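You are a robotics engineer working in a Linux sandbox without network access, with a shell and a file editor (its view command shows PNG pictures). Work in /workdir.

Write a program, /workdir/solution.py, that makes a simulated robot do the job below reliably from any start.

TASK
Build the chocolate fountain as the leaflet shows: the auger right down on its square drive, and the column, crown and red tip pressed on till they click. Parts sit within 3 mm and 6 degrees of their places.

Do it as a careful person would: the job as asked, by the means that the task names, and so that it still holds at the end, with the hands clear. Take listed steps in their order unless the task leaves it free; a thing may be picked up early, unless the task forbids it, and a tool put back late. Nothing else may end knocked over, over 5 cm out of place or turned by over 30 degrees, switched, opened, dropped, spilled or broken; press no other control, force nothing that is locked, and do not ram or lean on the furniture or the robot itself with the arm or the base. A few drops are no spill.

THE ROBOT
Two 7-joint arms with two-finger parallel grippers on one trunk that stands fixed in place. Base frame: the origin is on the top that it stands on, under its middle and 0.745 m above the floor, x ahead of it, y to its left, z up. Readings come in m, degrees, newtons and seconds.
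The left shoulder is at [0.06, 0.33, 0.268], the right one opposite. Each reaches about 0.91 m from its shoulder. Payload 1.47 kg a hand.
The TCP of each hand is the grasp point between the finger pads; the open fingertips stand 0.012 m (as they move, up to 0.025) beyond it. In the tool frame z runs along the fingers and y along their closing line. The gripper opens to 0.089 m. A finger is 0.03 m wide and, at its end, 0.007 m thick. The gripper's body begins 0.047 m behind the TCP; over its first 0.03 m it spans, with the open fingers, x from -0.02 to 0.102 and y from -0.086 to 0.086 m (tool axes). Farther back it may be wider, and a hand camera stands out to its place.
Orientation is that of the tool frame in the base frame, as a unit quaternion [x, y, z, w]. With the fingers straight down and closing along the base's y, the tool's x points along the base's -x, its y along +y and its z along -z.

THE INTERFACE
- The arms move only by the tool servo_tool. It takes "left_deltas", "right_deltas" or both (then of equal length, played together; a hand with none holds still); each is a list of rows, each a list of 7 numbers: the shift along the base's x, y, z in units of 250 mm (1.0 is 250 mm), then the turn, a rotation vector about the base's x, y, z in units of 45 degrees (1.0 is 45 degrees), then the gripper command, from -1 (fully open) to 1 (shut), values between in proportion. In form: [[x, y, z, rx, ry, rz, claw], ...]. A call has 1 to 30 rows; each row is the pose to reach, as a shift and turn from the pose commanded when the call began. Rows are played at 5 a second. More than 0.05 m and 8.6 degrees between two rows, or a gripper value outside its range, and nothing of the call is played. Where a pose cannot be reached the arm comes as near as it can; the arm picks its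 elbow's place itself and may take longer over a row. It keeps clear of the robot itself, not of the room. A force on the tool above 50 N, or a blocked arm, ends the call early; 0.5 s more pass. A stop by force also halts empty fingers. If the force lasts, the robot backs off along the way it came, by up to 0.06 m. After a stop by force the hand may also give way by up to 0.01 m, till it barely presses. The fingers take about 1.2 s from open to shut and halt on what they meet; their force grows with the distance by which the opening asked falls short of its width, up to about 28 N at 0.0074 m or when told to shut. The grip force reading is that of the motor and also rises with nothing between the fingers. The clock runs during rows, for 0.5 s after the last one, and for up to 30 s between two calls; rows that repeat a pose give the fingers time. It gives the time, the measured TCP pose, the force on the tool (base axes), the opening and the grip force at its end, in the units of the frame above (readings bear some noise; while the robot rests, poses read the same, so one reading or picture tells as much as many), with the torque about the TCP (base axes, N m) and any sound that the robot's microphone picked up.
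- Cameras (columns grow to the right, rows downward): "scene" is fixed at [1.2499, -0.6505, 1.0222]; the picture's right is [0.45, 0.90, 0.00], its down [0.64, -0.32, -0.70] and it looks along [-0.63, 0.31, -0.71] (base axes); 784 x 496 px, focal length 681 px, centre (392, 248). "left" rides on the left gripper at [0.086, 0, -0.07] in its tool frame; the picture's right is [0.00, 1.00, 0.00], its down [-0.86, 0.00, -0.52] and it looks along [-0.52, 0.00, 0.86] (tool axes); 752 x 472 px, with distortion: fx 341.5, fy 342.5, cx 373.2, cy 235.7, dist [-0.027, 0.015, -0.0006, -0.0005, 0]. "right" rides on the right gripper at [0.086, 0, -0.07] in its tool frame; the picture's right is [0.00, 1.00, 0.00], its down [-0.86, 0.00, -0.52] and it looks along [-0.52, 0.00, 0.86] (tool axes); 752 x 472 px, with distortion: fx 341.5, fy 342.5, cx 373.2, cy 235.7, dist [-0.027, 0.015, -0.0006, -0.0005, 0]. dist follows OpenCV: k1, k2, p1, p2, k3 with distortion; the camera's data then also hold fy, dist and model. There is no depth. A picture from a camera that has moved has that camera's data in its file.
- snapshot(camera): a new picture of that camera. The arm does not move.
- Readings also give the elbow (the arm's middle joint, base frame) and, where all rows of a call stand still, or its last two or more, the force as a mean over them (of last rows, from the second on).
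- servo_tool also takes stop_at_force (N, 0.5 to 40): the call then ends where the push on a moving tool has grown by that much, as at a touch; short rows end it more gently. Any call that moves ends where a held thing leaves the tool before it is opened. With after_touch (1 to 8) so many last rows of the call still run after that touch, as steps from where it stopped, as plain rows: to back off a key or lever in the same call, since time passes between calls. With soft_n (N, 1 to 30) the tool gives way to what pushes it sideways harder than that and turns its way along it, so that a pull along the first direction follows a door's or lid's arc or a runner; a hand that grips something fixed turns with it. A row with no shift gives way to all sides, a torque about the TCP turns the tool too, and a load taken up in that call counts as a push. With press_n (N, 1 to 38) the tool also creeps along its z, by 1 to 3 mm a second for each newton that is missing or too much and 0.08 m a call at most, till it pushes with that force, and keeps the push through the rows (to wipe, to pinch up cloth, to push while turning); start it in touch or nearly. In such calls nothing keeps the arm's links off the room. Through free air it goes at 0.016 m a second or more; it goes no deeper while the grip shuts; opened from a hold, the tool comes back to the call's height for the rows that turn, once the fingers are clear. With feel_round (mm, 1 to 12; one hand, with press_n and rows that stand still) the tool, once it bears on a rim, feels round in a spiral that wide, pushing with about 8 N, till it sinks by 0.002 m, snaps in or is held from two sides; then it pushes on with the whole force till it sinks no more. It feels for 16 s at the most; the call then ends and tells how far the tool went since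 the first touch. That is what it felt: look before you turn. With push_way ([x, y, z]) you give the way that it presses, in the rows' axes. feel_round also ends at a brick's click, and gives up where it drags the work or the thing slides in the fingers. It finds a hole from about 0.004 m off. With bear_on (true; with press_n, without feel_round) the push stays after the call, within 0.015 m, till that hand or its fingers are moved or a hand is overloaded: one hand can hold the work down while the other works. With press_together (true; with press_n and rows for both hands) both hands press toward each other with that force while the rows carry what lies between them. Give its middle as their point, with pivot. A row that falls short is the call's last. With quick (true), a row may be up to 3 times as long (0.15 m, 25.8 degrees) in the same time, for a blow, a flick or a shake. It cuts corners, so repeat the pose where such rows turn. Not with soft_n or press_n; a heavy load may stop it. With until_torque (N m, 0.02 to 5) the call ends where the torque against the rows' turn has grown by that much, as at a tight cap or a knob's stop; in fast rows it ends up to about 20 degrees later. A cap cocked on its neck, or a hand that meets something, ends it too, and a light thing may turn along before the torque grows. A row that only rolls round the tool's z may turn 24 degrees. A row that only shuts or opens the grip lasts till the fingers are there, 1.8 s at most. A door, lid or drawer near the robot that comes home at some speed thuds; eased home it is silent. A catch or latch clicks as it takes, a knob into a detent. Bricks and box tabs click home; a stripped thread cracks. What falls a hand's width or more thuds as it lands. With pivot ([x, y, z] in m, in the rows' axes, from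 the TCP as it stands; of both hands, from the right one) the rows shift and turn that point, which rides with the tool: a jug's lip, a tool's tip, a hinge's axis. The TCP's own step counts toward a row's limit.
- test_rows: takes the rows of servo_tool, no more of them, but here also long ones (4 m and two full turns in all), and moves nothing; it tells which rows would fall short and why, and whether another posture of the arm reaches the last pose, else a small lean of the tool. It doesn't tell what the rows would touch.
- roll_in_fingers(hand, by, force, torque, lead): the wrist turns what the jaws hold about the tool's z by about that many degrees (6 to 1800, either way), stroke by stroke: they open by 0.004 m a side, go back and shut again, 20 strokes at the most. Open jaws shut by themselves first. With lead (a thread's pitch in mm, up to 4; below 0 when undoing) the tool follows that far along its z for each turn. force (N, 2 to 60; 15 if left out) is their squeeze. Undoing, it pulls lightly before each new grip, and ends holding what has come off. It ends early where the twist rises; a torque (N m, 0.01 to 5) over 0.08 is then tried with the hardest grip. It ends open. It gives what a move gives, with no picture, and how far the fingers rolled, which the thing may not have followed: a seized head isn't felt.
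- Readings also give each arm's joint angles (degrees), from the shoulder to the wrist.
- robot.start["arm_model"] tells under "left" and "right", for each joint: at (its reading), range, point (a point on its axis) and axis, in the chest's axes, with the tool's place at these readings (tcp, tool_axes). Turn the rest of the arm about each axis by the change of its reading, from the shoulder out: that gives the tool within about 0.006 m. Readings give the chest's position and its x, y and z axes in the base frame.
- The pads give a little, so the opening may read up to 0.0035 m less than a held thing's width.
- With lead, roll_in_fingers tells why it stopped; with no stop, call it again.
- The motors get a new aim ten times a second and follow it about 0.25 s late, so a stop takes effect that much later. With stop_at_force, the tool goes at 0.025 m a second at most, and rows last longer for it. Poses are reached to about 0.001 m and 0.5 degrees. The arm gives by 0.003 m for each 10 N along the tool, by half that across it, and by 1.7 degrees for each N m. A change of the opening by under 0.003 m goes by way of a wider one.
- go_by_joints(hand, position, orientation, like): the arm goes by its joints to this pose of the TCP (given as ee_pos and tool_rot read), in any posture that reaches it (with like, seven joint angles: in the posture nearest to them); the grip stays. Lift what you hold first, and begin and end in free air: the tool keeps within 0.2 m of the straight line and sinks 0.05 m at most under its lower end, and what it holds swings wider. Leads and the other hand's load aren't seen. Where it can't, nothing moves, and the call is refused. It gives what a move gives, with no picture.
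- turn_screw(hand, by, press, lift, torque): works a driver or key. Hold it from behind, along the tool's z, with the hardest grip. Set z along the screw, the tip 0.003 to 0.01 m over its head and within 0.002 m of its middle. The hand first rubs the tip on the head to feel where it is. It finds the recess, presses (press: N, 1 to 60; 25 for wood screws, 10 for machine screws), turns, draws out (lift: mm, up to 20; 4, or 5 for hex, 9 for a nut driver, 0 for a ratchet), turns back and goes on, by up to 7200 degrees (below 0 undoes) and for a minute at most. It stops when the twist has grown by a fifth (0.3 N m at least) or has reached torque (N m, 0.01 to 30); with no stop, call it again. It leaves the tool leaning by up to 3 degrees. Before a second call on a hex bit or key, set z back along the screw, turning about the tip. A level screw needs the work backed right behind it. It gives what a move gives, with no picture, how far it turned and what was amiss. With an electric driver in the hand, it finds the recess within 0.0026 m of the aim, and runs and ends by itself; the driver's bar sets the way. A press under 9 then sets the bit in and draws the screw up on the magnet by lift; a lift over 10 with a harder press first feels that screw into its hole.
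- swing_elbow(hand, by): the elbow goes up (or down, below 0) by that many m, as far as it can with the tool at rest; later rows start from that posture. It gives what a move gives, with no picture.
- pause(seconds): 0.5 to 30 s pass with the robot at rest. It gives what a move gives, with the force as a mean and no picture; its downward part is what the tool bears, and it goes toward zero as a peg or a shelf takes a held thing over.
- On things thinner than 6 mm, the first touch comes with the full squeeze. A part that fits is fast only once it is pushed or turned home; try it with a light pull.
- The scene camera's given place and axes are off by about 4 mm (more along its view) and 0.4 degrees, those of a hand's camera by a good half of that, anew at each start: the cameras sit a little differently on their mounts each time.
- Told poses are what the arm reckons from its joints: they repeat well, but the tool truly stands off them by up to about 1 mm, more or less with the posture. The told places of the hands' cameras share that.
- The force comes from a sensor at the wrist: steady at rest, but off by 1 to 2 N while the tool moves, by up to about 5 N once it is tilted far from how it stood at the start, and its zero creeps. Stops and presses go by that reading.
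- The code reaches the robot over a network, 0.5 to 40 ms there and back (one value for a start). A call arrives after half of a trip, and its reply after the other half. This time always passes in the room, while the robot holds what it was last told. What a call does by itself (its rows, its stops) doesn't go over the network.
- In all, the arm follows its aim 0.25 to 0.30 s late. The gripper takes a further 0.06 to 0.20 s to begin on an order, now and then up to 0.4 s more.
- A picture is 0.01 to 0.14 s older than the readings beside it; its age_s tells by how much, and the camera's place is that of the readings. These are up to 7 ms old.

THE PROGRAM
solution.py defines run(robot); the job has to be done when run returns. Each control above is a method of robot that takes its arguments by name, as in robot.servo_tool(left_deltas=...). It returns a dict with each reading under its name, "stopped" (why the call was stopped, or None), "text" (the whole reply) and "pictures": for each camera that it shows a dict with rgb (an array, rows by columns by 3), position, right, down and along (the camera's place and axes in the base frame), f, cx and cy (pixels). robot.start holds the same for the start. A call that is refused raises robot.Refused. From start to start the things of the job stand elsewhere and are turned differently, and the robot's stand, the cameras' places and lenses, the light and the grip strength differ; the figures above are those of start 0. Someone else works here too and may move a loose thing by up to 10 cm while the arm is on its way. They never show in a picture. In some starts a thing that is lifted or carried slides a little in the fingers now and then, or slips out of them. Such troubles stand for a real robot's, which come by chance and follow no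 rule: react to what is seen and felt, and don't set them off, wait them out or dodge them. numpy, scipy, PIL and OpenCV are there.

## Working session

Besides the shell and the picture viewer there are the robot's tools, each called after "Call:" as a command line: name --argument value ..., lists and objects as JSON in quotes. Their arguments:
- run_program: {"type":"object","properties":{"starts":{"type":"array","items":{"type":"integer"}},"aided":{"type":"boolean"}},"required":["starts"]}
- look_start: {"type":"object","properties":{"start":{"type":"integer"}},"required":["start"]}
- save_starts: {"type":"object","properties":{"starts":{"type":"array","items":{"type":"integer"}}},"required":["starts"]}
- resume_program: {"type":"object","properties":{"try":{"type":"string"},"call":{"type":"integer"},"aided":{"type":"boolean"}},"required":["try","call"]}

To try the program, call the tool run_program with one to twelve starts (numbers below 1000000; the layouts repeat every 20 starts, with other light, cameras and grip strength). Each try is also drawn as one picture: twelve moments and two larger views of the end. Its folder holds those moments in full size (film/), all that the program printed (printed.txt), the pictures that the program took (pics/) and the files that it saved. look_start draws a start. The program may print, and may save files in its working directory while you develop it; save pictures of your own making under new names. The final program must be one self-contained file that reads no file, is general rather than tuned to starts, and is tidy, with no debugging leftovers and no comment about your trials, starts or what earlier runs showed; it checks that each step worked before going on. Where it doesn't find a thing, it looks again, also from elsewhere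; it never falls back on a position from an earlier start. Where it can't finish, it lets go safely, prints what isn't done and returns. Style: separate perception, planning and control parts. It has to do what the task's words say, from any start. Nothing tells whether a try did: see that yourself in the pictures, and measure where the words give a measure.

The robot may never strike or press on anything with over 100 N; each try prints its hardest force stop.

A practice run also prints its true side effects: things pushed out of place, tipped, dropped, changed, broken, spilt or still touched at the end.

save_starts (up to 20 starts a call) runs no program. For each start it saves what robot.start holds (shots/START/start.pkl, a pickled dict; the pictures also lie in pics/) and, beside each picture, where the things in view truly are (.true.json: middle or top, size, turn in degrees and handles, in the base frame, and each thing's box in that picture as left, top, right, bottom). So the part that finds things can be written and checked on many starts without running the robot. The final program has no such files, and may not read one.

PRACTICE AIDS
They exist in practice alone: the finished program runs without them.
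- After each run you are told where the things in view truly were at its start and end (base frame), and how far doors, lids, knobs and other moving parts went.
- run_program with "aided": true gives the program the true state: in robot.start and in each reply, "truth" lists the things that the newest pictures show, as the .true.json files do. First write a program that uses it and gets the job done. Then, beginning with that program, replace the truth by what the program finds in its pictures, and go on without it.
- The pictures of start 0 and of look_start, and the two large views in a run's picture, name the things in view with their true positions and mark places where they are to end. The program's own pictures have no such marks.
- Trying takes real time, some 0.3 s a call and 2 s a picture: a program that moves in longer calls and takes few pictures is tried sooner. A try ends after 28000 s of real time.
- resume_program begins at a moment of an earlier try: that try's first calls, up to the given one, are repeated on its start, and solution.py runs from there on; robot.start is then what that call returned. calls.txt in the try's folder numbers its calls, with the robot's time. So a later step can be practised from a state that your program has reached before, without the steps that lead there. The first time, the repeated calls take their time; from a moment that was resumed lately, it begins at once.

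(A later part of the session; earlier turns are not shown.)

```bash
cd /workdir && cat src/d_control.py
```

```text
# ======================================================================================================
# Control
# ======================================================================================================

class Setback(Exception):
    """Something went otherwise than planned, and the table has to be looked over again."""


class Unfinished(Exception):
    """The job can't be finished."""


STIFFNESS = np.array([5000.0, 5000.0, 2000.0])
NUDGES = np.array([(0, 0), (0, 0), (-1.5, 0), (1.5, 0), (0, 1.5), (0, -1.5), (-3, 0), (3, 0)]) * MM


class Arm:
    """One arm: its latest readings, and its moves, which all count from the pose last read."""

    def __init__(self, robot, hand):
        self.robot, self.hand, self.claw, self.clicks = robot, hand, -1.0, 0
        self.note(robot.start)

    def note(self, reply):
        at, quaternion, self.force, self.joints, self.elbow, self.opening = (
            np.array(reply[f'{self.hand}_{name}'])
            for name in ('ee_pos', 'tool_rot', 'force', 'joint angles', 'elbow', 'grip_width'))
        self.pose = Pose(at, Rotation.from_quat(quaternion).as_matrix())
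        self.clicks += 'snap' in str(reply.get('heard'))

    def play(self, poses, **options):
        """Goes through the poses, one to a row, and tells whether it came to the end of them."""
        while poses:
            poses = subdivide([self.pose, *poses], 0.047, 8.3)[1:]
            rows = [[*((pose.at - self.pose.at) / 0.25),
                     *(Rotation.from_matrix(pose.axes @ self.pose.axes.T).as_rotvec(degrees=True) / 45), self.claw]
                    for pose in poses[:30]]
            reply = self.robot.servo_tool(**{f'{self.hand}_deltas': np.array(rows).tolist()}, **options)
            self.note(reply)
            if reply['stopped']:
                if 'left the tool' in reply['stopped']:
                    self.note(self.robot.pause(seconds=1))
                return False
            poses = poses[30:]
        return True

    def move(self, pose, step=0.02):
        """Goes straight to the pose and comes to rest."""
        return self.play([*subdivide([self.pose, pose], step, 6)[1:], pose])

    def feel(self, pose, force, slow_for=0.0):
        """Goes straight toward the pose till something pushes back with this force, creeping over the last part."""
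        way = pose.at - self.pose.at
        creep_from = pose.shifted(-unit(way) * min(slow_for, length(way)))
        poses = subdivide([self.pose, creep_from], 6 * MM, 4)[1:] + subdivide([creep_from, pose], 1.5 * MM, 4)[1:]
        return self.play(poses, stop_at_force=force)

    def press(self, depth):
        """Presses down on what is home within this depth, harder if there is no click. Tells whether there was one."""
        clicks, deepest = self.clicks, self.pose.shifted(-(max(depth, 0) + 9 * MM) * UP)
        for force in (10, 14):
            self.feel(deepest, force, slow_for=1.0)
            if self.clicks > clicks:
                break
        return self.clicks > clicks

    def back_off(self, poses):
        """Goes back a little along a way on which it was stopped."""
        reached = np.argmin([length(pose.at - self.pose.at) + 0.1 * length(pose.axes - self.pose.axes) for pose in poses])
        self.play(poses[:reached][::-1][:2])

    def set_opening(self, opening):
        self.claw = float(np.clip(1 - 2 * opening / OPEN, -1, 1))
        self.play([self.pose])

    def ease_off(self, free):
        """Gives way till the force is about the one read in free air."""
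        for _ in range(2):
            push = self.force - free
            if length(push) > 3.5:
                self.move(self.pose.shifted(0.85 * push / STIFFNESS))

    def raise_elbow(self):
        """Brings the arm back toward the upright plane that the plans count on."""
        if posture([self.pose])[1][0, 2] - self.elbow[2] > 0.012:
            self.note(self.robot.swing_elbow(hand=self.hand, by=0.3))

    @property
    def flipped(self):
        return self.joints[5] < 0

    def unflip(self):
        """Goes by its joints to the posture that the plans count on. The hand swings wide."""
        pose = Pose(HIGH_UP, attitude(180, 0))
        with suppress(self.robot.Refused):
            self.note(self.robot.go_by_joints(hand=self.hand, position=pose.at.tolist(), like=posture([pose])[0][0].tolist(),
                                              orientation=Rotation.from_matrix(pose.axes).as_quat().tolist()))


def park_left_arm(robot):
    """Takes the left hand out of the way, keeping the turn of its wrist."""
    arm, shoulder = Arm(robot, 'left'), SHOULDER * [1, -1, 1]
    swing = heading_of(PARKED - shoulder) - heading_of(arm.pose.at - shoulder)
    arm.play([arm.pose.shifted(0.04 * UP), Pose(PARKED, turn(np.radians(swing) * UP) @ arm.pose.axes)])


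class Job:
    """Builds the fountain step by step, looking and feeling before it goes on."""

    def __init__(self, robot):
        self.robot, self.arm, self.mount, self.world = robot, Arm(robot, 'right'), Mount(), World()
        self.held = None        # the part in the fingers, in the tool's frame
        self.way_out = None     # while the hand is down at something: the pose from which it came
        self.auger_heading = 0.0

    # ---- looking ----

    def look(self):
        picture = self.robot.snapshot(camera='right')['pictures']['right']
        return View(picture, self.arm.pose, float(self.arm.opening), self.mount)

    def survey(self):
        """Looks the table over from several sides, and from further ones while a part is missing or in doubt."""
        parts = still_missing([step.shape for step in STEPS[self.world.done:]], filter(None, [self.held]))
        views, found, in_place = [], None, False
        for poses in ROUNDS_OF_LOOKS:
            views += [self.look() for pose in poses if self.travel(pose, OPEN)]
            base = find_base(views, self.mount) if views else None
            if base and base.support > BASE.proof:
                world = self.world if self.world.base else World(*find_ground(views, base))
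                self.world = replace(world, base=settled(base))
                found, in_place = take_stock(parts, views, replace(self.world, loose=()))
                if len(still_missing(parts, filter(is_sure, found))) == in_place:
                    break
        if found is None:
            raise Setback('the bowl is not to be seen')
        base, *found = calibrate([self.world.base, *found], views, self.mount)
        self.world = replace(self.world, base=base, loose=tuple(thing for thing in found if thing.shape in HOLDS),
                             fixed=self.world.fixed + tuple(thing for thing in found if thing.shape not in HOLDS))
        if in_place:
            self.secure(clicked=False)

    def sight(self, thing, spread):
        """Looks at a loose thing from near by and notes where it truly is, unless other things hide it."""
        view, rest = self.look(), self.world.without(thing)
        if contour(thing, view, rest.things).weights.sum() < 10:
            return thing
        seen = locate(resting_belief(thing, spread), [view], rest.things)
        if seen.support < 0.9 * thing.shape.proof:
            raise Setback(f'the {thing.shape.name} is not where it was')
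        seen = settled(seen)
        self.world = rest.with_loose(seen)
        return seen

    # ---- moving ----

    def check_grip(self):
        if self.held and self.arm.opening < HOLDS[self.held.shape].width - 5 * MM:
            shape, self.held = self.held.shape, None
            self.arm.set_opening(HOLDS[shape].width + LET_GO)
            raise Setback(f'the {shape.name} is not in the fingers')

    def follow(self, goal, opening, margin):
        """Goes to the goal by a clear way, if there is one, and tells whether it is there."""
        if self.held:
            points = np.vstack([hand_points(HOLDS[self.held.shape].width, 0.02), skin_points(self.held)])
        else:
            points = hand_points(round(max(opening, float(self.arm.opening)), 2), 0.02)
        poses = route(self.world, self.arm.pose, goal, None if self.arm.flipped else self.arm.joints[6], points, margin)
        if poses is None:
            return False
        if not self.held:
            self.arm.claw = 1 - 2 * opening / OPEN
        for leg in legs(self.world, [*poses, goal]):
            arrived = self.arm.play(leg)
            self.check_grip()
            if not arrived:
                self.arm.back_off(poses)
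                raise Setback('the arm was stopped on its way')
            self.arm.raise_elbow()
        return length(self.arm.pose.at - goal.at) < 5 * MM and length(self.arm.pose.axes - goal.axes) < 0.08

    def travel(self, goal, opening, margin=20 * MM):
        """The same, but a wrist that has flipped over is first put right, high above the table."""
        if self.arm.flipped:
            self.follow(Pose(HIGH_UP, attitude(attitude_angles(self.arm.pose.axes)[0], 0)), opening, margin)
            if self.arm.pose.at[2] > HIGH_UP[2] - 0.03:
                self.arm.unflip()
                self.check_grip()
        return self.follow(goal, opening, margin)

    def hover(self, ways):
        """Goes to where the best of these ways begins that the hand can get to, with little turning if it may."""
        ways = sorted(ways, key=lambda way: -way.merit - 0.02 * np.trace(way.hover.axes.T @ self.arm.pose.axes))
        for margin in (20 * MM, 6 * MM):
            for way in ways[:6]:
                if self.travel(way.hover, way.opening, margin):
                    self.way_out = way.hover
                    return way
        raise Setback('the hand finds no way there')

    def come_out(self):
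        """Goes back up the way it came down; an empty hand also draws back a little."""
        if self.way_out:
            rise = max(self.way_out.at[2] - self.arm.pose.at[2], 0)
            aside = (self.way_out.at - self.arm.pose.at) * [1, 1, 0]
            self.arm.move(self.arm.pose.shifted(rise * UP + aside * (length(aside) > 0.015)))
            self.way_out = None
        self.check_grip()

    def let_go(self):
        thing, self.held = self.held.outward(self.arm.pose), None
        self.arm.set_opening(HOLDS[thing.shape].width + LET_GO)
        return thing

    # ---- taking and setting down ----

    def take(self, thing, ways):
        """Grips a loose part and lifts it."""
        grip = self.hover(ways)
        planned = thing
        for spread in (5 * MM, 2.5 * MM):
            thing = self.sight(thing, spread)
            if length(thing.middle - planned.middle) > 8 * MM or angle_between(thing.axis, planned.axis) > 8:
                return self.come_out()
            pose = grip.pose.turned(turn_onto(planned.axis, thing.axis), planned.middle).shifted(thing.middle - planned.middle)
            if length(pose.at - self.arm.pose.at) > 0.02:
                self.arm.move(Pose(pose.at + grip.hover.at - grip.pose.at, pose.axes))
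            if length(pose.at - self.arm.pose.at) > 1 * MM and not self.arm.feel(pose, 5):
                if length(pose.at - self.arm.pose.at) > 6 * MM:
                    raise Setback(f'the hand met something on its way to the {thing.shape.name}')
                break
        self.arm.set_opening(0)
        held, self.world = thing.inward(self.arm.pose), self.world.without(thing)
        self.held = centred(held.upturned() if held.shape is SPACER and held.axis[2] > 0 else held)
        self.auger_heading = attitude_angles(self.arm.pose.axes)[0]
        self.check_grip()
        if self.arm.opening > HOLDS[thing.shape].width + 5 * MM:
            self.let_go()
            raise Setback(f'the fingers closed on something wider than the {thing.shape.name}')
        self.come_out()

    def set_down(self):
        """Stands the held part on a free spot of the board."""
        standing = as_let_go(self.held)
        way = self.hover(free_spots(self.world, standing, self.arm.pose.at))
        goal = standing.outward(way.pose)
        self.held = find_in_hand(self.held, self.look(), self.world.things)
        pose = bring(as_let_go(self.held), goal, way.pose.axes)
        self.arm.move(Pose(pose.at + way.hover.at - way.pose.at, pose.axes))
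        free = self.arm.force
        self.arm.feel(pose.shifted(-5 * MM * UP), 3, slow_for=9 * MM)
        self.check_grip()
        early = self.arm.pose.at[2] > pose.at[2] + 5 * MM
        self.arm.ease_off(free)
        self.let_go()
        self.world = self.world.with_loose(goal)
        self.come_out()
        if early:
            raise Setback(f'the {goal.shape.name} came to rest sooner than it should')

    # ---- building ----

    def line_up(self, height, nudge):
        """Looks at the held part and the fountain together, and brings the part over its place at this height.

        The nudge is added to that place, along the camera's heading and across it.
        """
        view, world = self.look(), self.world
        self.held = find_in_hand(self.held, view, world.things)
        others = [self.held.outward(view.tool), *world.loose, *world.fixed]
        shift, sureness = find_fountain(world.fountain, view, others)
        if sureness < 0.25:
            raise Setback('the fountain is not where it was')
        self.world = world = replace(world, base=world.base.shifted(shift * [1, 1, 0]))
        place, heading = world.base.point(height), attitude_angles(view.tool.axes)[0]
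        if self.held.shape is TIP:
            auger = world.seated(STEPS[1])
            stub = locate(Belief(auger, (0.5 * MM, 0.5 * MM, 0.3 * MM), 0.4), [view], [*world.fountain[2:], *others])
            place[:2] = stub.point(AUGER.height)[:2]
        place += nudge @ [level(heading), level(heading + 90)]
        self.arm.move(bring(self.held, Thing(self.held.shape, place), self.arm.pose.axes))
        self.check_grip()

    def height_of_held(self):
        return self.held.outward(self.arm.pose).foot[2] - self.world.base.foot[2]

    def lower(self, height, force, free, slow_for=0.0):
        """Lowers the held part to this height, giving way sideways where it is guided. Tells if it got there."""
        for _ in range(4):
            before = self.height_of_held()
            self.arm.feel(self.arm.pose.shifted((height - before) * UP), force, slow_for)
            self.check_grip()
            sideways = (self.arm.force - free) * [1, 1, 0]
            if length(sideways) > 2:
                self.arm.move(self.arm.pose.shifted(sideways / STIFFNESS))
            if self.height_of_held() < height + 1.5 * MM:
                return True
            if self.height_of_held() > before - 1 * MM:
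                break
        return False

    def go_home(self, step):
        """Takes the held part from just above the fountain toward its seat. Tells whether it is on and whether it clicked."""
        free, clicks = self.arm.force, self.arm.clicks
        inside = max(step.entry - 10 * MM, step.seat + 4 * MM)
        on = self.lower(inside, 4, free, slow_for=step.entry + 3 * MM - inside)
        if step.shape is TIP or (on and step.clicks):
            on = self.arm.press(self.height_of_held() - step.seat) or self.height_of_held() < step.entry - 2.5 * MM
        elif on and step.shape is AUGER:
            self.lower(release_height(self.world, self.held), 4, free)
        elif on:
            if not self.lower(step.seat + 4 * MM, 5, free):
                self.arm.set_opening(HOLDS[step.shape].width - 2 * MM)
                self.lower(step.seat + 4 * MM, 9, free)
            self.arm.feel(self.arm.pose.shifted(-9 * MM * UP), 3, slow_for=9 * MM)
        self.arm.ease_off(free)
        self.check_grip()
        return on, self.arm.clicks > clicks and self.height_of_held() < step.seat + 2.5 * MM

    def put_on(self, ways):
        """Puts the held part on the fountain, trying round about its place if it meets an edge.

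        A part that has caught on is never pulled off, since that would drag the fountain or lift the auger.
        """
        step = STEPS[self.world.done]
        above = step.entry + (4 if step.shape is TIP else 14) * MM
        self.hover(ways)
        for nudge in NUDGES * (0.7 if step.shape is TIP else 1):
            self.line_up(min(self.height_of_held(), step.entry + 14 * MM), nudge)
            on, clicked = self.go_home(step)
            if on or not self.arm.feel(self.arm.pose.shifted((above - self.height_of_held()) * UP), 6):
                break
        else:
            if step.shape is not TIP:
                raise Setback(f'the {step.shape.name} does not go on')
            self.lower(step.seat, 3, self.arm.force)
        self.check_grip()
        short = self.height_of_held() - step.seat
        self.let_go()
        if step.shape is not AUGER:
            if short > 4 * MM and not step.clicks:
                self.arm.feel(self.arm.pose.shifted(-short * UP), 5)
            if not find_on_fountain(self.world.seated(step), [self.look()], self.world.things, 0.25):
                raise Setback(f'the {step.shape.name} does not show in its place')
        self.come_out()
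        self.secure(clicked)

    def secure(self, clicked):
        """Counts the step whose part is now on the fountain as done, once that part is right home."""
        step = STEPS[self.world.done]
        self.world = replace(self.world, done=self.world.done + 1)
        try:
            if step.clicks and not clicked:
                self.press_from_above(step)
            if step.shape in (AUGER, TIP):
                self.seat_auger(step)
        except Setback:
            self.world = replace(self.world, done=self.world.done - 1)
            raise

    def feel_top(self, step):
        """Sets the fingertips on the top of this step's part and tells how much too high it is."""
        opening = 0 if step.shape in (AUGER, TIP) else 2 * step.shape.radius - 12 * MM
        way = self.hover(touches(self.world, opening, step.seat + step.shape.height))
        self.arm.set_opening(opening)
        if self.arm.feel(way.pose.shifted(-6 * MM * UP), 3, slow_for=20 * MM):
            raise Setback(f'the {step.shape.name} is not on the fountain')
        return self.arm.pose.at[2] - way.pose.at[2]

    def press_from_above(self, step):
        high = self.feel_top(step)
        home = self.arm.press(high) or high < 2 * MM
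        self.come_out()
        if not home and step.shape is not TIP:
            raise Setback(f'the {step.shape.name} does not click')

    def seat_auger(self, step):
        """Feels whether the auger is down on its drive; if not, turns it by its stub or tip till it drops."""
        for twist in (70, -70, 70, None):
            high, at_top, opening = self.feel_top(step), self.arm.pose, HOLDS[step.shape].width + 12 * MM
            self.come_out()
            if high < 3 * MM:
                return
            if twist is None:
                raise Unfinished('the auger does not drop onto its drive')
            self.arm.set_opening(opening)
            self.arm.feel(at_top.shifted(-(8 if step.shape is AUGER else 12) * MM * UP), 5)
            self.arm.set_opening(0)
            twist *= np.sign(self.arm.joints[6]) or 1
            self.arm.play([self.arm.pose.turned(turn(np.radians(angle) * UP), self.arm.pose.at)
                           for angle in np.linspace(0, twist, 20)], press_n=4)
            self.arm.set_opening(opening)
            self.arm.move(self.arm.pose.shifted(0.04 * UP))

    # ---- the whole ----

    def act(self):
        """Does the next thing that brings the job forward."""
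        if self.held:
            quarters = self.auger_heading + np.arange(4) * 90
            ways = fittings(self.world, self.held, quarters) if self.held.shape is AUGER else []
            ways = ways or fittings(self.world, self.held)
            return self.put_on(ways) if ways else self.set_down()
        thing, ways = barred_later(self.world) if self.world.done == 0 else (None, [])
        if not ways:
            thing, ways = next_pick(self.world)
        if not ways:
            raise Setback(f'no {STEPS[self.world.done].shape.name} is to be seen within reach')
        self.take(thing, ways)

    def start_afresh(self):
        """Frees the hand, if it can, and looks the table over."""
        self.come_out()
        if self.held:
            with suppress(Setback):
                self.set_down()
            self.come_out()
        self.survey()

    def build(self):
        setbacks, fresh = Counter(), False
        for _ in range(150):
            try:
                if not fresh:
                    self.start_afresh()
                if self.world.done < len(STEPS):
                    self.act()
                if self.world.done == len(STEPS):
                    return
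                fresh = True
            except Setback as setback:
                print(f'Looking again: {setback}.')
                setbacks[self.world.done] += 1
                if setbacks[self.world.done] > 4:
                    raise Unfinished(setback)
                fresh = False
        raise Unfinished('it takes too many moves')

    def withdraw(self):
        """Sets down whatever is still held and takes the hand clear."""
        for _ in range(3):
            try:
                self.come_out()
                if self.held:
                    self.set_down()
                self.travel(HOME, OPEN)
                return
            except Setback as setback:
                print(f'While withdrawing: {setback}.')


def run(robot):
    park_left_arm(robot)
    job = Job(robot)
    try:
        job.build()
    except (Unfinished, robot.Refused) as reason:
        left = ', '.join(step.shape.name for step in STEPS[job.world.done:])
        print(f'Not finished: {reason}. Still to be put on: {left or "nothing"}.')
    else:
        print('The fountain is built.')
    job.withdraw()
```

```bash
cd /workdir && cat src/c_planning.py; cat dev/u.py; cat dev/ed.py
```

```text
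# ======================================================================================================
# Planning
# ======================================================================================================

@dataclass(frozen=True)
class Hold:
    """How a kind of part is gripped.

    width: between the fingers; band: the heights between which the part is that wide; gap: what the fingers open
    beyond that; height: of the pads' lowest corner over the foot; pitches: leans of the hand with which the part can
    be put on the fountain, the best first.
    """
    width: float
    band: tuple
    gap: float
    height: float
    pitches: tuple


RING_PITCHES = (42, 45)
HOLDS = {COLUMN: Hold(30 * MM, (60 * MM, 158 * MM), 20 * MM, 138 * MM, (10, 0, 18, -10)),
         AUGER: Hold(12 * MM, (149 * MM, 168 * MM), 26 * MM, 149 * MM, (10, 0, 20, 30)),
         SPACER: Hold(42 * MM, (0, 18 * MM), 20 * MM, 4 * MM, RING_PITCHES),
         LARGE_TIER: Hold(42 * MM, (14 * MM, 26 * MM), 20 * MM, 16 * MM, RING_PITCHES),
         MEDIUM_TIER: Hold(42 * MM, (14 * MM, 26 * MM), 20 * MM, 16 * MM, RING_PITCHES),
         SMALL_TIER: Hold(42 * MM, (14 * MM, 26 * MM), 20 * MM, 16 * MM, RING_PITCHES),
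         CROWN: Hold(56 * MM, (15 * MM, 18 * MM), 20 * MM, 6 * MM, (0, 15, -15, 30)),
         TIP: Hold(18 * MM, (0, 14 * MM), 20 * MM, 6.5 * MM, (0, 15, -15, 30))}
LET_GO = 10 * MM
ANY_PITCH = (0, 15, -15, 30, -30, 42, -42, 52, -52, 62)


@dataclass(frozen=True)
class Step:
    """A step of the leaflet: the part, and how high above the bowl's foot its own foot sits and first meets."""
    shape: Shape
    seat: float
    entry: float
    clicks: bool = False


STEPS = [Step(COLUMN, 54 * MM, 74 * MM, clicks=True), Step(AUGER, 54 * MM, 216 * MM),
         Step(SPACER, 74 * MM, 216 * MM), Step(LARGE_TIER, 92 * MM, 216 * MM),
         Step(SPACER, 118 * MM, 216 * MM), Step(MEDIUM_TIER, 136 * MM, 216 * MM),
         Step(SPACER, 162 * MM, 216 * MM), Step(SMALL_TIER, 180 * MM, 216 * MM),
         Step(CROWN, 208 * MM, 216 * MM, clicks=True), Step(TIP, 222 * MM, 232 * MM, clicks=True)]

SHOULDER = np.array([0.06, -0.33, 0.268])
HOME = Pose(np.array([0.33, -0.36, 0.38]), attitude(100, 0))
HIGH_UP = np.array([0.46, -0.36, 0.46])
TURNING_PLACES = [(0.36, -0.36), (0.36, -0.15), (0.62, -0.40)]
PARKED = np.array([0.27, 0.26, 0.42])
POSTS = [(SHOULDER[:2], 0.075, 0.2), ((0.05, 0.0), 0.06, 0.9), (PARKED[:2], 0.14, 0.9)]


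def posture(poses, swerve=0.0):
    """For each pose: the joint angles, elbow and wrist of the arm with its elbow up, and how much reach is left.

    With a swerve of 1 the elbow lies in the plane of the tool instead, where it tends to go at full stretch.
    """
    upper, fore, upper_bend, fore_bend = 0.2977, 0.3512, np.radians(10.16), np.radians(12.75)
    at, axes = np.array([pose.at for pose in poses]), np.array([pose.axes for pose in poses])
    x, z = axes[..., 0], axes[..., 2]
    forearm = unit((at - SHOULDER) * [1, 1, 0])

    def square_to(a, b):
        return unit(a - b * (a * b).sum(-1, keepdims=True))

    def signed(a, b, about):
        return np.degrees(np.arctan2((np.cross(a, b) * about).sum(1), (a * b).sum(1)))

    for _ in range(8):
        offset = square_to(forearm, z)
        wrist = at - 0.247 * z - 0.076 * offset
        line, span = unit(wrist - SHOULDER), np.linalg.norm(wrist - SHOULDER, axis=1, keepdims=True)
        bulge = unit((1 - swerve) * square_to(UP, line) - swerve * square_to(z, line))
        at_shoulder, at_wrist = (np.arccos(np.clip((a * a + span ** 2 - b * b) / (2 * a * span), -1, 1))
                                 for a, b in ((upper, fore), (fore, upper)))
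        forearm = line * np.cos(at_wrist + fore_bend) - bulge * np.sin(at_wrist + fore_bend)
    elbow = SHOULDER + upper * (line * np.cos(at_shoulder) + bulge * np.sin(at_shoulder))
    lift = np.degrees(np.arccos(line[:, 2:]) - at_shoulder - upper_bend)
    joints = np.c_[heading_of(line), lift, 0 * lift, np.degrees(at_shoulder + at_wrist + upper_bend + fore_bend),
                   signed(np.cross(bulge, line), np.cross(forearm, z), forearm),
                   np.degrees(np.arccos((forearm * z).sum(1).clip(-1, 1))), signed(offset, x, z)]
    return joints, elbow, wrist, np.minimum(0.643 - span[:, 0], np.linalg.norm((wrist - SHOULDER)[:, :2], axis=1) - 0.10)


def leeways(poses, roll=None):
    """For each pose: how far the arm is from each of its limits, in degrees (3 mm of reach count as one).

    Given the last joint's present angle, the poses count as a way that the arm goes in one piece.
    """
    low, high = np.array([-150, -105, -175, 0, -150, 15, -162]), np.array([120, 105, 175, 175, 150, 160, 162])
    joints, _, _, reach = posture(poses)
    if roll is not None:
        joints[:, 6] = np.unwrap(np.r_[roll, joints[:, 6]], period=360)[1:]
    return np.c_[np.minimum(joints - low, high - joints), reach / (3 * MM)]


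@lru_cache(maxsize=None)
def hand_points(opening, spacing):
    """Points on the fingers, the gripper's body and the camera, in the tool's frame."""
    bodies = [(corners[::2], corners[1] - corners[0]) for corners in finger_links(opening)]
    for outline, half in (([(-20, -47), (20, -47), (32, -80), (35, -125), (-35, -125), (-32, -80)], 50),
                          ([(-32, -80), (-56, -80), (-56, -117), (-32, -117)], 18),
                          ([(76, -76), (96, -64), (106, -83), (86, -95), (35, -120), (35, -100)], 45)):
        bodies.append(([(x * MM, -half * MM, z * MM) for x, z in outline], np.array([0, 2 * half * MM, 0])))
    return np.vstack([along_outline(outline, spacing) + share * depth for outline, depth in bodies
                      for share in np.linspace(0, 1, int(length(depth) / spacing) + 2)])


@dataclass(frozen=True)
class World:
    """What is known of the table: the bowl, how many steps are done, and what else stands about."""
    board: Board = Board((0, 0), 0, (0, 0))
    leaflet: Leaflet = Leaflet((9, 9), 0)
    base: Thing = None
    done: int = 0
    loose: tuple = ()
    fixed: tuple = ()

    def seated(self, step):
        return Thing(step.shape, self.base.point(step.seat), self.base.axis)

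    @cached_property
    def fountain(self):
        return [self.base, *map(self.seated, STEPS[:self.done])] if self.base else []

    @property
    def things(self):
        return [*self.fountain, *self.loose, *self.fixed]

    def without(self, thing):
        return replace(self, loose=tuple(other for other in self.loose if other is not thing))

    def with_loose(self, thing):
        return replace(self, loose=(*self.loose, thing))

    def distance(self, points, things):
        """From each point to the nearest of these things, the leaflet and the robot's own parts, up to FAR."""
        nearest = self.leaflet.beyond(points)
        for centre, radius, height in POSTS:
            beside = np.linalg.norm(points[..., :2] - centre, axis=-1) - radius
            nearest = np.minimum(nearest, np.maximum(beside, points[..., 2] - height))
        return np.minimum(nearest, distance_from(things, points))

    def arm_room(self, poses):
        """For each pose: the arm's least distance from all things."""
        _, elbow, wrist, reach = posture(poses)
        neck, top = (np.array([pose.at - back * pose.axes[:, 2] for pose in poses]) for back in (0.15, 0.26))
        _, other_elbow, other_wrist, _ = posture(poses, np.interp(reach, [0.02, 0.10], [1, 0])[:, None])
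        centres = np.concatenate([np.linspace(a, b, n, axis=1) for a, b, n in
                                  ((neck, top, 5), (top, wrist, 3), (wrist, elbow, 12), (other_wrist, other_elbow, 12))], 1)
        radii = np.r_[np.full(5, 0.045), np.full(3, 0.055), np.tile(np.linspace(0.06, 0.07, 12), 2)]
        return (np.minimum(self.distance(centres, self.things), self.board.above(centres)) - radii).min(1)


def carried(points, poses):
    return np.array([pose.outward(points) for pose in poses])


def subdivide(poses, step, angle):
    """The poses, with more put between them so that no step or turn is greater than this."""
    fine = [poses[0]]
    for a, b in zip(poses, poses[1:]):
        swing = Rotation.from_matrix(b.axes @ a.axes.T).as_rotvec()
        count = int(max(length(b.at - a.at) / step, np.degrees(length(swing)) / angle) - 1e-6) + 1
        fine += [Pose(a.at + (b.at - a.at) * k / count, turn(swing * k / count) @ a.axes) for k in range(1, count + 1)]
    return fine


@dataclass(frozen=True)
class Approach:
    """A pose at a thing, the pose from which the hand goes straight there, and the fingers' opening.

    slack: the least room on that way beyond the usual margins; merit: from 0 to 2, where there is plenty.
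    """
    pose: Pose
    hover: Pose
    opening: float
    slack: float
    merit: float


def approach(world, pose, hover, opening, close_by):
    """Judges the way from hover to pose, on which the hand may pass the things close_by narrowly."""
    poses = subdivide([hover, pose], 0.02, 8)
    comfort, room = leeways(poses).min(), world.arm_room(poses).min()
    points = carried(hand_points(round(opening, 3), 9 * MM), poses)
    clear = world.distance(points, [thing for thing in world.things if thing not in close_by]).min()
    narrow = min(distance_from(close_by, points).min(), world.board.above(points).min())
    slack = min(comfort * 2 * MM, room - 8 * MM, clear - 3.5 * MM, 2 * (narrow - 1.4 * MM))
    merit = min(clear / 0.02, 1) + 0.6 * min(comfort / 25, 1) + 0.4 * min(room / 0.025, 1)
    return Approach(pose, hover, opening, slack, merit)


def best_first(ways, least_slack=0.0):
    return sorted((way for way in ways if way.slack >= least_slack), key=lambda way: -way.merit)


def grip_pose(thing, heading, pitch):
    """The tool's pose for gripping the thing as usual; the angles count as if the thing stood upright."""
    hold, axes, side = HOLDS[thing.shape], attitude(heading, pitch), 1 if pitch >= 0 else -1
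    corner = UP * hold.height - side * level(heading) * 15 * MM * max(1 - abs(pitch) / 50, 0.16)
    upright = Pose(thing.foot + corner - axes @ [side * 15 * MM, 0, fingertip(hold.width)], axes)
    return upright.turned(turn_onto(UP, thing.axis), thing.foot)


HEADINGS = np.arange(0, 360, 15)


def grips(world, thing, pitches):
    """The ways to grip a loose thing with these pitches, from above or along the fingers, the best first."""
    hold, found = HOLDS[thing.shape], []
    for rank, pitch in enumerate(pitches if thing.tilt < FALLEN else ()):
        poses = [grip_pose(thing, heading, pitch) for heading in HEADINGS]
        for pose, comfort, room in zip(poses, leeways(poses).min(1), world.arm_room(poses)):
            for cost, gap, way in ((0, hold.gap, UP), (0.2, hold.gap / 2, UP), (0.3, hold.gap / 2, -pose.axes[:, 2])):
                if comfort < 0 or room < 0:
                    break
                grip = approach(world, pose, pose.shifted(0.06 * way), hold.width + gap, [thing])
                found.append(replace(grip, merit=grip.merit - cost - 0.08 * rank))
                if grip.slack > 6 * MM:
                    break
        found = best_first(found)
        if found and found[0].merit > 1.7:
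            break
    return found


def judge_odd_grips(world, thing, values):
    """Tool places and axes for rows of (lean x, lean y, side, skew, height, aside, depth), and marks for them.

    The fingers lean so, close across the thing's axis but for the skew, and meet it at that height with that
    spot of the pads. The mark counts the room, the length of contact, and how well the thing could be stood up.
    """
    shape, hold, end = thing.shape, HOLDS[thing.shape], fingertip(HOLDS[thing.shape].width)
    z = unit(np.c_[values[:, :2], -np.ones(len(values))])
    y = unit(np.cross(z, thing.axis)) * np.sign(values[:, 2:3])
    y = unit(y + values[:, 3:4] * np.cross(z, y))
    axes = np.stack([np.cross(y, z), y, z], 2)
    at = thing.point(values[:, 4:5]) - values[:, 5:6] * axes[..., 0] - (end - values[:, 6:7]) * z
    band = (thing.point(np.arange(*hold.band, 0.5 * MM)[:, None]) - at[:, None]) @ axes
    contact = 0.5 * MM * ((np.abs(band[..., 0]) < 13.5 * MM) & (np.abs(band[..., 2] - end + 0.02) < 18.5 * MM)).sum(1)
    firmness = np.minimum(contact / min(9 * MM, np.ptp(hold.band)), 1)
    closed = at[:, None] + np.vstack(finger_links(hold.width)) @ axes.transpose(0, 2, 1)
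    drop = (3 * MM - ((closed - thing.foot) @ thing.axis).min(1)).clip(0)
    pitch = np.degrees(np.arctan2(-axes[..., 0] @ thing.axis, -z @ thing.axis))
    lean = np.maximum(pitch - 47, -66 - pitch).clip(0)
    risk = drop / (15 * MM) + lean / max(shape.topples_at, 30) + 0.2 * (pitch > max(hold.pitches) + 8)
    marks = np.where(firmness > 0.2, firmness - risk - 4 * np.abs(values[:, 4] - shape.height / 2), -np.inf)
    poses = [Pose(*pair) for pair in zip(at, axes)]
    slack = np.minimum(leeways(poses).min(1) * 2 * MM, 2 * (world.board.above(closed).min(1) - 1.4 * MM))
    likely = np.argsort(-marks - slack.clip(max=0) / (5 * MM))[:1000]
    marks[np.isin(np.arange(len(marks)), likely, invert=True)] = -np.inf
    for some in np.array_split(likely, 5):
        points = carried(hand_points(round(hold.width + hold.gap / 2, 3), 12 * MM), [poses[k] for k in some])
        clear = world.distance(points, world.without(thing).things).min(1)
        narrow = np.minimum(distance_from([thing], points), world.board.above(points)).min(1)
        room = world.arm_room([poses[k] for k in some])
        slack[some] = np.min([slack[some], room - 8 * MM, clear - 3.5 * MM, 2 * (narrow - 1.4 * MM)], 0)
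    return at, axes, marks + np.interp(slack / MM, [-100, -2, 0.5, 5], [-100, -0.6, 0, 0.5])


def odd_grips(world, thing):
    """Ways to grip a thing that has fallen or is hemmed in, the best first: many random ones climb to their best."""
    hold, random, found = HOLDS[thing.shape], np.random.default_rng(0), []
    low, high = np.transpose([(-2, 2), (-2, 2), (-1, 1), (-0.12, 0.12), hold.band, (-13 * MM, 13 * MM), (2 * MM, 25 * MM)])
    for way_up in (thing, thing.upturned()) if thing.shape is SPACER else (thing,):
        here = world.without(thing).with_loose(way_up)
        values = random.uniform(low, high, (12000, 7))
        values[:, :2] *= random.random((len(values), 1)) ** 0.7
        for step in (0.1, 0.07, 0.05, 0.03, 0.02, 0.02):
            best = values[peaks(judge_odd_grips(here, way_up, values)[2], values[:, :3] * [1, 1, 0.2], 0.15, 24)]
            values = best[:, None] + random.normal(size=(len(best), 25, 7)) * np.linspace(0, step, 25)[:, None] * (high - low)
            values = values.reshape(-1, 7).clip(low, high)
        at, axes, marks = judge_odd_grips(here, way_up, values)
        for k in peaks(marks, values[:, :3] * [1, 1, 0.2], 0.15, 12):
            pose = Pose(at[k], axes[k])
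            ways = [approach(here, pose, pose.shifted(0.06 * way), hold.width + gap, [way_up])
                    for gap, way in ((hold.gap, UP), (hold.gap / 2, UP), (hold.gap / 2, -pose.axes[:, 2]))]
< truncated lines 284-306 >
...h_of(held))) for heading in headings]
    return best_first(approach(world, pose, pose.shifted(rise * UP), HOLDS[held.shape].width + LET_GO, close_by)
                      for pose, comfort in zip(poses, leeways(poses).min(1)) if comfort >= 0)


def release_height(world, held):
    """How high above the bowl's foot the held part is let go: at its seat, unless the fingers can't go so low."""
    step = STEPS[world.done]
    if step.shape is not AUGER:
        return step.seat
    pads = np.vstack(finger_links(HOLDS[AUGER].width)[:2])
    return max(step.seat, step.entry + 3 * MM - ((pads - held.foot) @ held.axis).min())


def fittings(world, held, headings=HEADINGS):
    """The ways to put the held part on the fountain, from just above all that stands there."""
    steepest = 100 if held.shape is AUGER else max(HOLDS[held.shape].pitches) + 8
    if held.shape is not STEPS[world.done].shape or pitch_of(held) > steepest:
        return []
    top = max(thing.foot[2] + thing.shape.height for thing in world.fountain)
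    goal = Thing(held.shape, world.base.point(release_height(world, held)), world.base.axis)
    return placings(world, held, goal, top + 14 * MM - goal.foot[2], headings, world.fountain[1:])


def touches(world, opening, height):
    """The ways to bring upright fingertips down to this height on the fountain's axis."""
    poses = [Pose(world.base.point(height + fingertip(opening)), attitude(heading, 0)) for heading in HEADINGS]
    judged = [approach(world, pose.shifted(0.012 * UP), pose.shifted(0.03 * UP), opening, world.fountain) for pose in poses]
    return best_first(replace(way, pose=pose) for way, pose in zip(judged, poses))


def world_at(world, thing):
    """The world as it will be when this loose part's turn comes, at the latest."""
    turn_of = {step.shape: number for number, step in enumerate(STEPS)}
    later = [other for other in world.loose if turn_of[other.shape] > turn_of[thing.shape]]
    return replace(world, done=max(turn_of[thing.shape], world.done), loose=(thing, *later))


def barred_later(world):
    """A loose part that is easier to grip now than it will be with the column in the way, and its grips."""
    for thing in world.loose:
        if thing.shape not in (COLUMN, AUGER):
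            later = max((grip.merit for grip in grips(world_at(world, thing), thing, ANY_PITCH)), default=0)
            options = any_grips(world, thing) if later < 1 else []
            if options and options[0].merit > later + 0.2:
                return thing, options
    return None, []


def next_pick(world):
    """The loose part for the next step and its grips. Failing good ones for putting it on, any will do to move it."""
    shape = STEPS[world.done].shape
    parts = [thing for thing in world.loose if thing.shape is shape]
    offers = [(thing, grips(world, thing, HOLDS[shape].pitches), 0.5) for thing in parts]
    if not any(options and options[0].merit > 1 for _, options, _ in offers):
        offers += [(thing, grips(world, thing, ANY_PITCH), 0) for thing in parts]
    if not any(options for _, options, _ in offers):
        offers += [(thing, odd_grips(world, thing), 0) for thing in parts]
    return max((offer for offer in offers if offer[1]), key=lambda offer: offer[1][0].merit + offer[2],
               default=(None, []))[:2]


def as_let_go(held):
    """Where the held part will stand, in the tool's frame, if it is let go as upright and as low as the hand allows."""
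    shape, skin, hand = held.shape, skin_points(held), hand_points(HOLDS[held.shape].width, 9 * MM)
    offers = []
    for lean in np.arange(0, 180, 2):
        up = turn([0, -np.copysign(np.radians(lean), pitch_of(held)), 0]) @ held.axis
        lowest = (skin @ up).min()
        floor = min(lowest, (hand @ up).min() - 3 * MM, -0.26 * up[2] - 0.07)
        risk = min(lean / shape.topples_at, 1.5) + (lowest - floor) / (15 * MM)
        offers.append((risk, Thing(shape, held.middle - up * (held.middle @ up - floor), up)))
    return min(offers, key=lambda offer: offer[0])[1]


def free_spots(world, held, near):
    """Ways to stand the held part on the board where it can be gripped well when its turn comes, the best first."""
    shape, places = held.shape, ground_grid(*WORKSPACE, 0.025).reshape(-1, 3) + UP * Board.HEIGHT
    if shape is AUGER:
        return [way for cup in world.fixed if cup.shape is CUP
                for way in placings(world, held, Thing(AUGER, cup.foot), CUP.height + 12 * MM)]
    places = places[world.board.beyond(places)[0] < -shape.foot_radius - 0.012]
    gap = np.min([np.linalg.norm((places - thing.middle)[:, :2], axis=1) - thing.shape.radius
                  for thing in world.things], 0) - shape.radius
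    marks = np.where(gap > 0.008, gap.clip(0, 0.05) - 0.04 * np.linalg.norm(places - near, axis=1), -np.inf)
    found = []
    for k in peaks(marks, places, 0.03, 40):
        thing = Thing(shape, places[k])
        ways = placings(world, held, thing, 0.04)[:3]
        again = grips(world_at(world, thing), thing, HOLDS[shape].pitches) if ways else []
        found += [replace(way, merit=way.merit + (again[0].merit if again else -1)) for way in ways]
        if any(way.merit > 3.5 for way in found):
            break
    return best_first(found)


def glide(stances, step=0.02, angle=8):
    """Poses along (x, y, z, heading, pitch, roll) waypoints, no more than this step and angle apart."""
    fine = [stances[0]]
    for a, b in zip(stances, stances[1:]):
        count = int(np.ceil(max(length(b[:3] - a[:3]) / step, length(b[3:] - a[3:]) / angle) - 0.01))
        fine += list(np.linspace(a, b, count + 1)[1:])
    fine = np.array(fine)
    axes = Rotation.from_euler('ZYX', fine[:, 3:] * [1, -1, 1], degrees=True).as_matrix() @ FINGERS_DOWN
    return [Pose(stance[:3], frame) for stance, frame in zip(fine, axes)]


def passable(world, poses, roll, points, margin):
    """Whether the arm can go along the poses with these points clear by the margin; near the ends less will do.

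    The wrist has to stay well bent on the way, since a nearly straight one may flip over.
    """
    leeway = leeways(poses, roll)
    needed = np.min([leeway[0], leeway[-1], [0, 0, 0, 0, 0, 14, 0, 0]], 0) - 3
    if (leeway < needed).any() or leeway[-1].min() < -3:
        return False
    swept = carried(points, poses)
    clear = np.minimum(world.distance(swept, world.things), world.board.above(swept)).min(1)
    gone = np.r_[0, np.cumsum(np.linalg.norm(np.diff(swept, axis=0), axis=2).max(1))]
    for needed, values in ((margin, clear), (0.6 * margin, world.arm_room(poses))):
        near_ends = np.minimum(values[0] + 0.1 * (gone - 0.06).clip(0), values[-1] + 0.1 * (gone[-1] - gone - 0.06).clip(0))
        if (values < np.minimum(needed, near_ends - 3 * MM)).any():
            return False
    return True


def effort(stances):
    """About how many rows the way along these waypoints takes."""
    steps = np.diff(stances, axis=0)
    return (np.maximum(np.linalg.norm(steps[:, :3], axis=1) / 0.02, np.linalg.norm(steps[:, 3:], axis=1) / 7) + 2).sum()


def route(world, start, goal, roll, points, margin):
    """Poses along a short clear way to the goal: a plain one, or else one with its corners moved. None if there is none."""
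    a, b = (np.r_[pose.at, attitude_angles(pose.axes)] for pose in (start, goal))
    swing, low = (b[3] - a[3] + 180) % 360 - 180, max(a[2], b[2])
    options = []
    for turning in (swing, swing - np.copysign(360, swing)):
        b = np.r_[b[:3], a[3] + turning, b[4:]]
        for z in np.arange(low, max(low, 0.42) + 0.04, 0.04):
            up, down = (np.r_[end[:2], z, end[3:]] for end in (a, b))
            options += [[a, up, down, b], [a, (up + b) / 2 + np.r_[0, 0, z - b[2], 0, 0, 0] / 2, b]]
            for place in TURNING_PLACES:
                first, second = (np.r_[place, z, end[3:]] for end in (a, b))
                options += [[a, up, (first + second) / 2, down, b], [a, up, first, second, down, b],
                            [a, first, second, b]]
    options, random = sorted(options, key=effort), np.random.default_rng(0)
    options += [[a, *(stances[1:-1] + random.normal(size=(len(stances) - 2, 6)) * [0.05, 0.05, 0.01, 20, 10, 0]), stances[-1]]
                for stances in options for _ in range(2)]
    for stances in options:
        if passable(world, glide(stances), roll, points, margin):
            return [pose for p, q in zip(stances, stances[1:]) if length(p - q) > 1e-4 for pose in glide([p, q], 0.04)]
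    return None


def legs(world, poses):
    """A way, cut into short legs where the stretched arm passes something narrowly."""
    tight = np.flatnonzero((world.arm_room(poses) < 0.045) & (posture(poses)[3] < 0.08))
    cuts = sorted({0, *(tight // 3 * 3), len(poses)})
    return [poses[a:b] for a, b in zip(cuts, cuts[1:])]


def camera_at(place, heading, pitch):
    axes = attitude(heading, pitch)
    return Pose(np.array(place) - axes @ CAMERA, axes)


ROUNDS_OF_LOOKS = [
    [camera_at((0.64, -0.13, 0.40), 180, -12), camera_at((0.70, -0.42, 0.38), 100, -8),
     camera_at((0.50, -0.43, 0.33), 90, 22), camera_at((0.26, -0.36, 0.40), 70, 0),
     camera_at((0.36, -0.12, 0.40), 100, -28)],
    [camera_at((0.36, -0.16, 0.39), 200, -20), camera_at((0.42, -0.14, 0.36), 270, -10),
     camera_at((0.68, -0.14, 0.36), 270, -10), camera_at((0.62, -0.30, 0.38), 45, 5),
     camera_at((0.42, -0.34, 0.38), 150, -15)]]
import sys,pickle,glob,time,json,types
sys.path.insert(0,'/workdir/dev')
from mont import grid
def src(): return ''.join(open(f).read() for f in sorted(glob.glob('/workdir/src/*.py')))
open('/workdir/tmp/fount.py','w').write(src()); sys.path.insert(0,'/workdir/tmp')
import fount
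from fount import *
np.set_printoptions(precision=2,suppress=True,linewidth=200)
CAMAX=np.array([[0,1,0],[-0.856,0,-0.517],[-0.517,0,0.856]]).T
def mkview(pic,w,mount):
    A=np.array([pic[k] for k in('right','down','along')]).T; R=Rotation.from_matrix(A@CAMAX.T).as_matrix()
    return View(pic,Pose(np.array(pic['position'])-R@CAMERA,R),w,mount)
def old(run,n,w,mount): return mkview(pickle.load(open(f'/workdir/runs/{run}/{n}.pkl','rb'))[0],w,mount)
def draw(v,things,crop=None,size=None,mask=False,others=True,label=None):
    im=(255*(v.rgb[...,::-1]/255)**0.8).astype(np.uint8).copy()
    if mask: im[cv2.morphologyEx(v.fingers.astype(np.uint8),cv2.MORPH_GRADIENT,np.ones((2,2)))>0]=(255,0,255)
    P=[contour(t,v,[o for o in things if o is not t] if others else ())[1] for t in things]
    lo=np.zeros(2,int); hi=v.size; f=1
    if crop is not None:
        t=crop; A=v.project(t.middle+np.array([[a*t.shape.radius,b*t.shape.radius,c*t.shape.height/2] for a in(-1,1) for b in(-1,1) for c in(-1,1)])@np.array([*across(t.axis),t.axis]))
        c=(A.min(0)+A.max(0))/2; h=min((A.max(0)-A.min(0)).max()/2+6,300); lo=(c-h).astype(int); hi=lo+int(2*h); f=size/int(2*h)
        im=cv2.warpAffine(im,np.array([[f,0,(0.5-lo[0])*f-0.5],[0,f,(0.5-lo[1])*f-0.5]]),(size,size),flags=cv2.INTER_CUBIC)
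    for p in P:
        for q in ((p-lo+0.5)*f-0.5).clip(-99,9999): cv2.circle(im,(int(q[0]*16),int(q[1]*16)),14,(0,255,0),-1,cv2.LINE_AA,4)
    im=im[::-1,::-1].copy()
    if label: cv2.putText(im,label,(4,16),0,0.5,(0,0,255),1)
    return im
NAMES={'white auger':AUGER,'brown spacer':SPACER,'large fountain tier':LARGE_TIER,'medium fountain tier':MEDIUM_TIER,'small fountain tier':SMALL_TIER,'fountain column':COLUMN,'copper crown':CROWN,'red auger tip':TIP,'chocolate fountain base':BASE}
def survey(n):
    d=pickle.load(open(f'/workdir/data/survey_{n}.pkl','rb')); m=Mount()
    views=[mkview(v[0],OPEN,m) for v in d['views']]; T={}
    for tl in [d['start']['truth'],d['scene'][1]]+[v[2] for v in d['views']]:
        for t in tl: T[(t['name'],round(t['centre'][0],2),round(t['centre'][1],2))]=t
    return views,m,list(T.values())
def true_thing(t):
    s=NAMES[t['name']]; return Thing(s,np.array(t['centre'])-UP*s.height/2)
ALL=sorted(int(f.split('_')[-1][:-4]) for f in glob.glob('/workdir/data/survey_*.pkl'))
def layout(n):
    T={}
    for f in glob.glob(f'/workdir/shots/{n}/pics/*.true.json'):
        for t in json.load(open(f))['things']: T[(t['name'],round(t['centre'][0],2),round(t['centre'][1],2))]=t
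    T=list(T.values()); b=true_thing([t for t in T if t['name']=='chocolate fountain base'][0]); c=b.foot[:2]+[0,0.06]
    B=Board(c,0,(0.62,0.31)); lf=([t for t in T if 'leaflet' in t['name']] or [dict(centre=[0.6,0.12,0],yaw=0)])[0]
    low=np.array([0,-0.55]); P=ground_grid(low,(1.15,0.2),0.002); L=(P[...,:2]-lf['centre'][:2])@np.array([level(lf['yaw'])[:2],level(lf['yaw']+90)[:2]]).T
    S=Leaflet((np.array(lf['centre'])-0.0965*level(lf['yaw']+90))[:2],lf['yaw']); loose=[]
    for t in T:
        if t['name'] in NAMES and NAMES[t['name']] is not BASE:
            s=NAMES[t['name']]; m=np.array(t['centre']); ax=UP.copy()
            if t['tilt']>2: ax=B.beyond(m)[1]*np.sin(np.radians(t['tilt']))+UP*np.cos(np.radians(t['tilt']))
            th=Thing(s,m-ax*s.height/2,ax)
            if t['tilt']>2: th=Thing(s,th.foot*[1,1,0]+UP*s.foot_radius*np.sin(np.radians(t['tilt'])),ax)
            loose.append(th)
    return World(B,S,b,0,tuple(loose),(Thing(CUP,np.r_[c+[.23,.11],.01]),Thing(PEG,np.r_[c+[-.2,-.11],.01])))
SH={s.name:s for s in (BASE,COLUMN,AUGER,SPACER,LARGE_TIER,MEDIUM_TIER,SMALL_TIER,CROWN,TIP,CUP,PEG)}
def vload(run,n,mount=None):
    d=pickle.load(open(f'/workdir/runs/{run}/v{n:03d}.pkl','rb'))
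    if mount is None: mount=Mount(); mount.error=d['mount'].copy()
    v=View(dict(d['pic'],rgb=cv2.imdecode(d['jpg'],1)),Pose(d['at'],d['axes']),d['w'],mount)
    d['things']=[Thing(SH[a],b,c) for a,b,c in d['things']]
    d['held']=d['held'] and Thing(SH[d['held'][0]],*d['held'][1:])
    d['true']=[true_thing(t) for t in d['truth'] or [] if t['name'] in NAMES and t['tilt']==0 and t['name']!='white auger' and t['foot_top_z'][0]<0.012]
    return v,d
def nviews(run): return len(glob.glob(f'/workdir/runs/{run}/v*.pkl'))
def world_of(run,n):
    v,d=vload(run,n); L=layout(int(run.split('start')[1])%20); T=d['things']; k=1+d['done']
    return replace(L,base=T[0],done=d['done'],loose=tuple(t for t in T[k:] if t.shape in HOLDS),fixed=tuple(t for t in T[k:] if t.shape not in HOLDS)),d
def profile(world,poses,roll,points):
    comfort, room = leeways(poses,roll).min(1),world.arm_room(poses); swept = carried(points, poses)
    clear = np.minimum(world.distance(swept, world.things), world.board.above(swept)).min(1)
    print(' comfort',comfort.astype(int),'\n room',(room*1e3).astype(int),'\n clear',(clear*1e3).astype(int))
A,B,B2,C,D=('/workdir/src/'+n for n in ('a_head.py','b_perception.py','b_perception2.py','c_planning.py','d_control.py'))
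def sub(f,a,b,cnt=1):
    s=open(f).read(); assert s.count(a)>=1,(f,a); open(f,'w').write(s.replace(a,b) if cnt==0 else s.replace(a,b,cnt))
def between(f,a,b,new):
    s=open(f).read(); i=s.index(a); j=s.index(b,i+1) if b else len(s); open(f,'w').write(s[:i]+new+s[j:])
```

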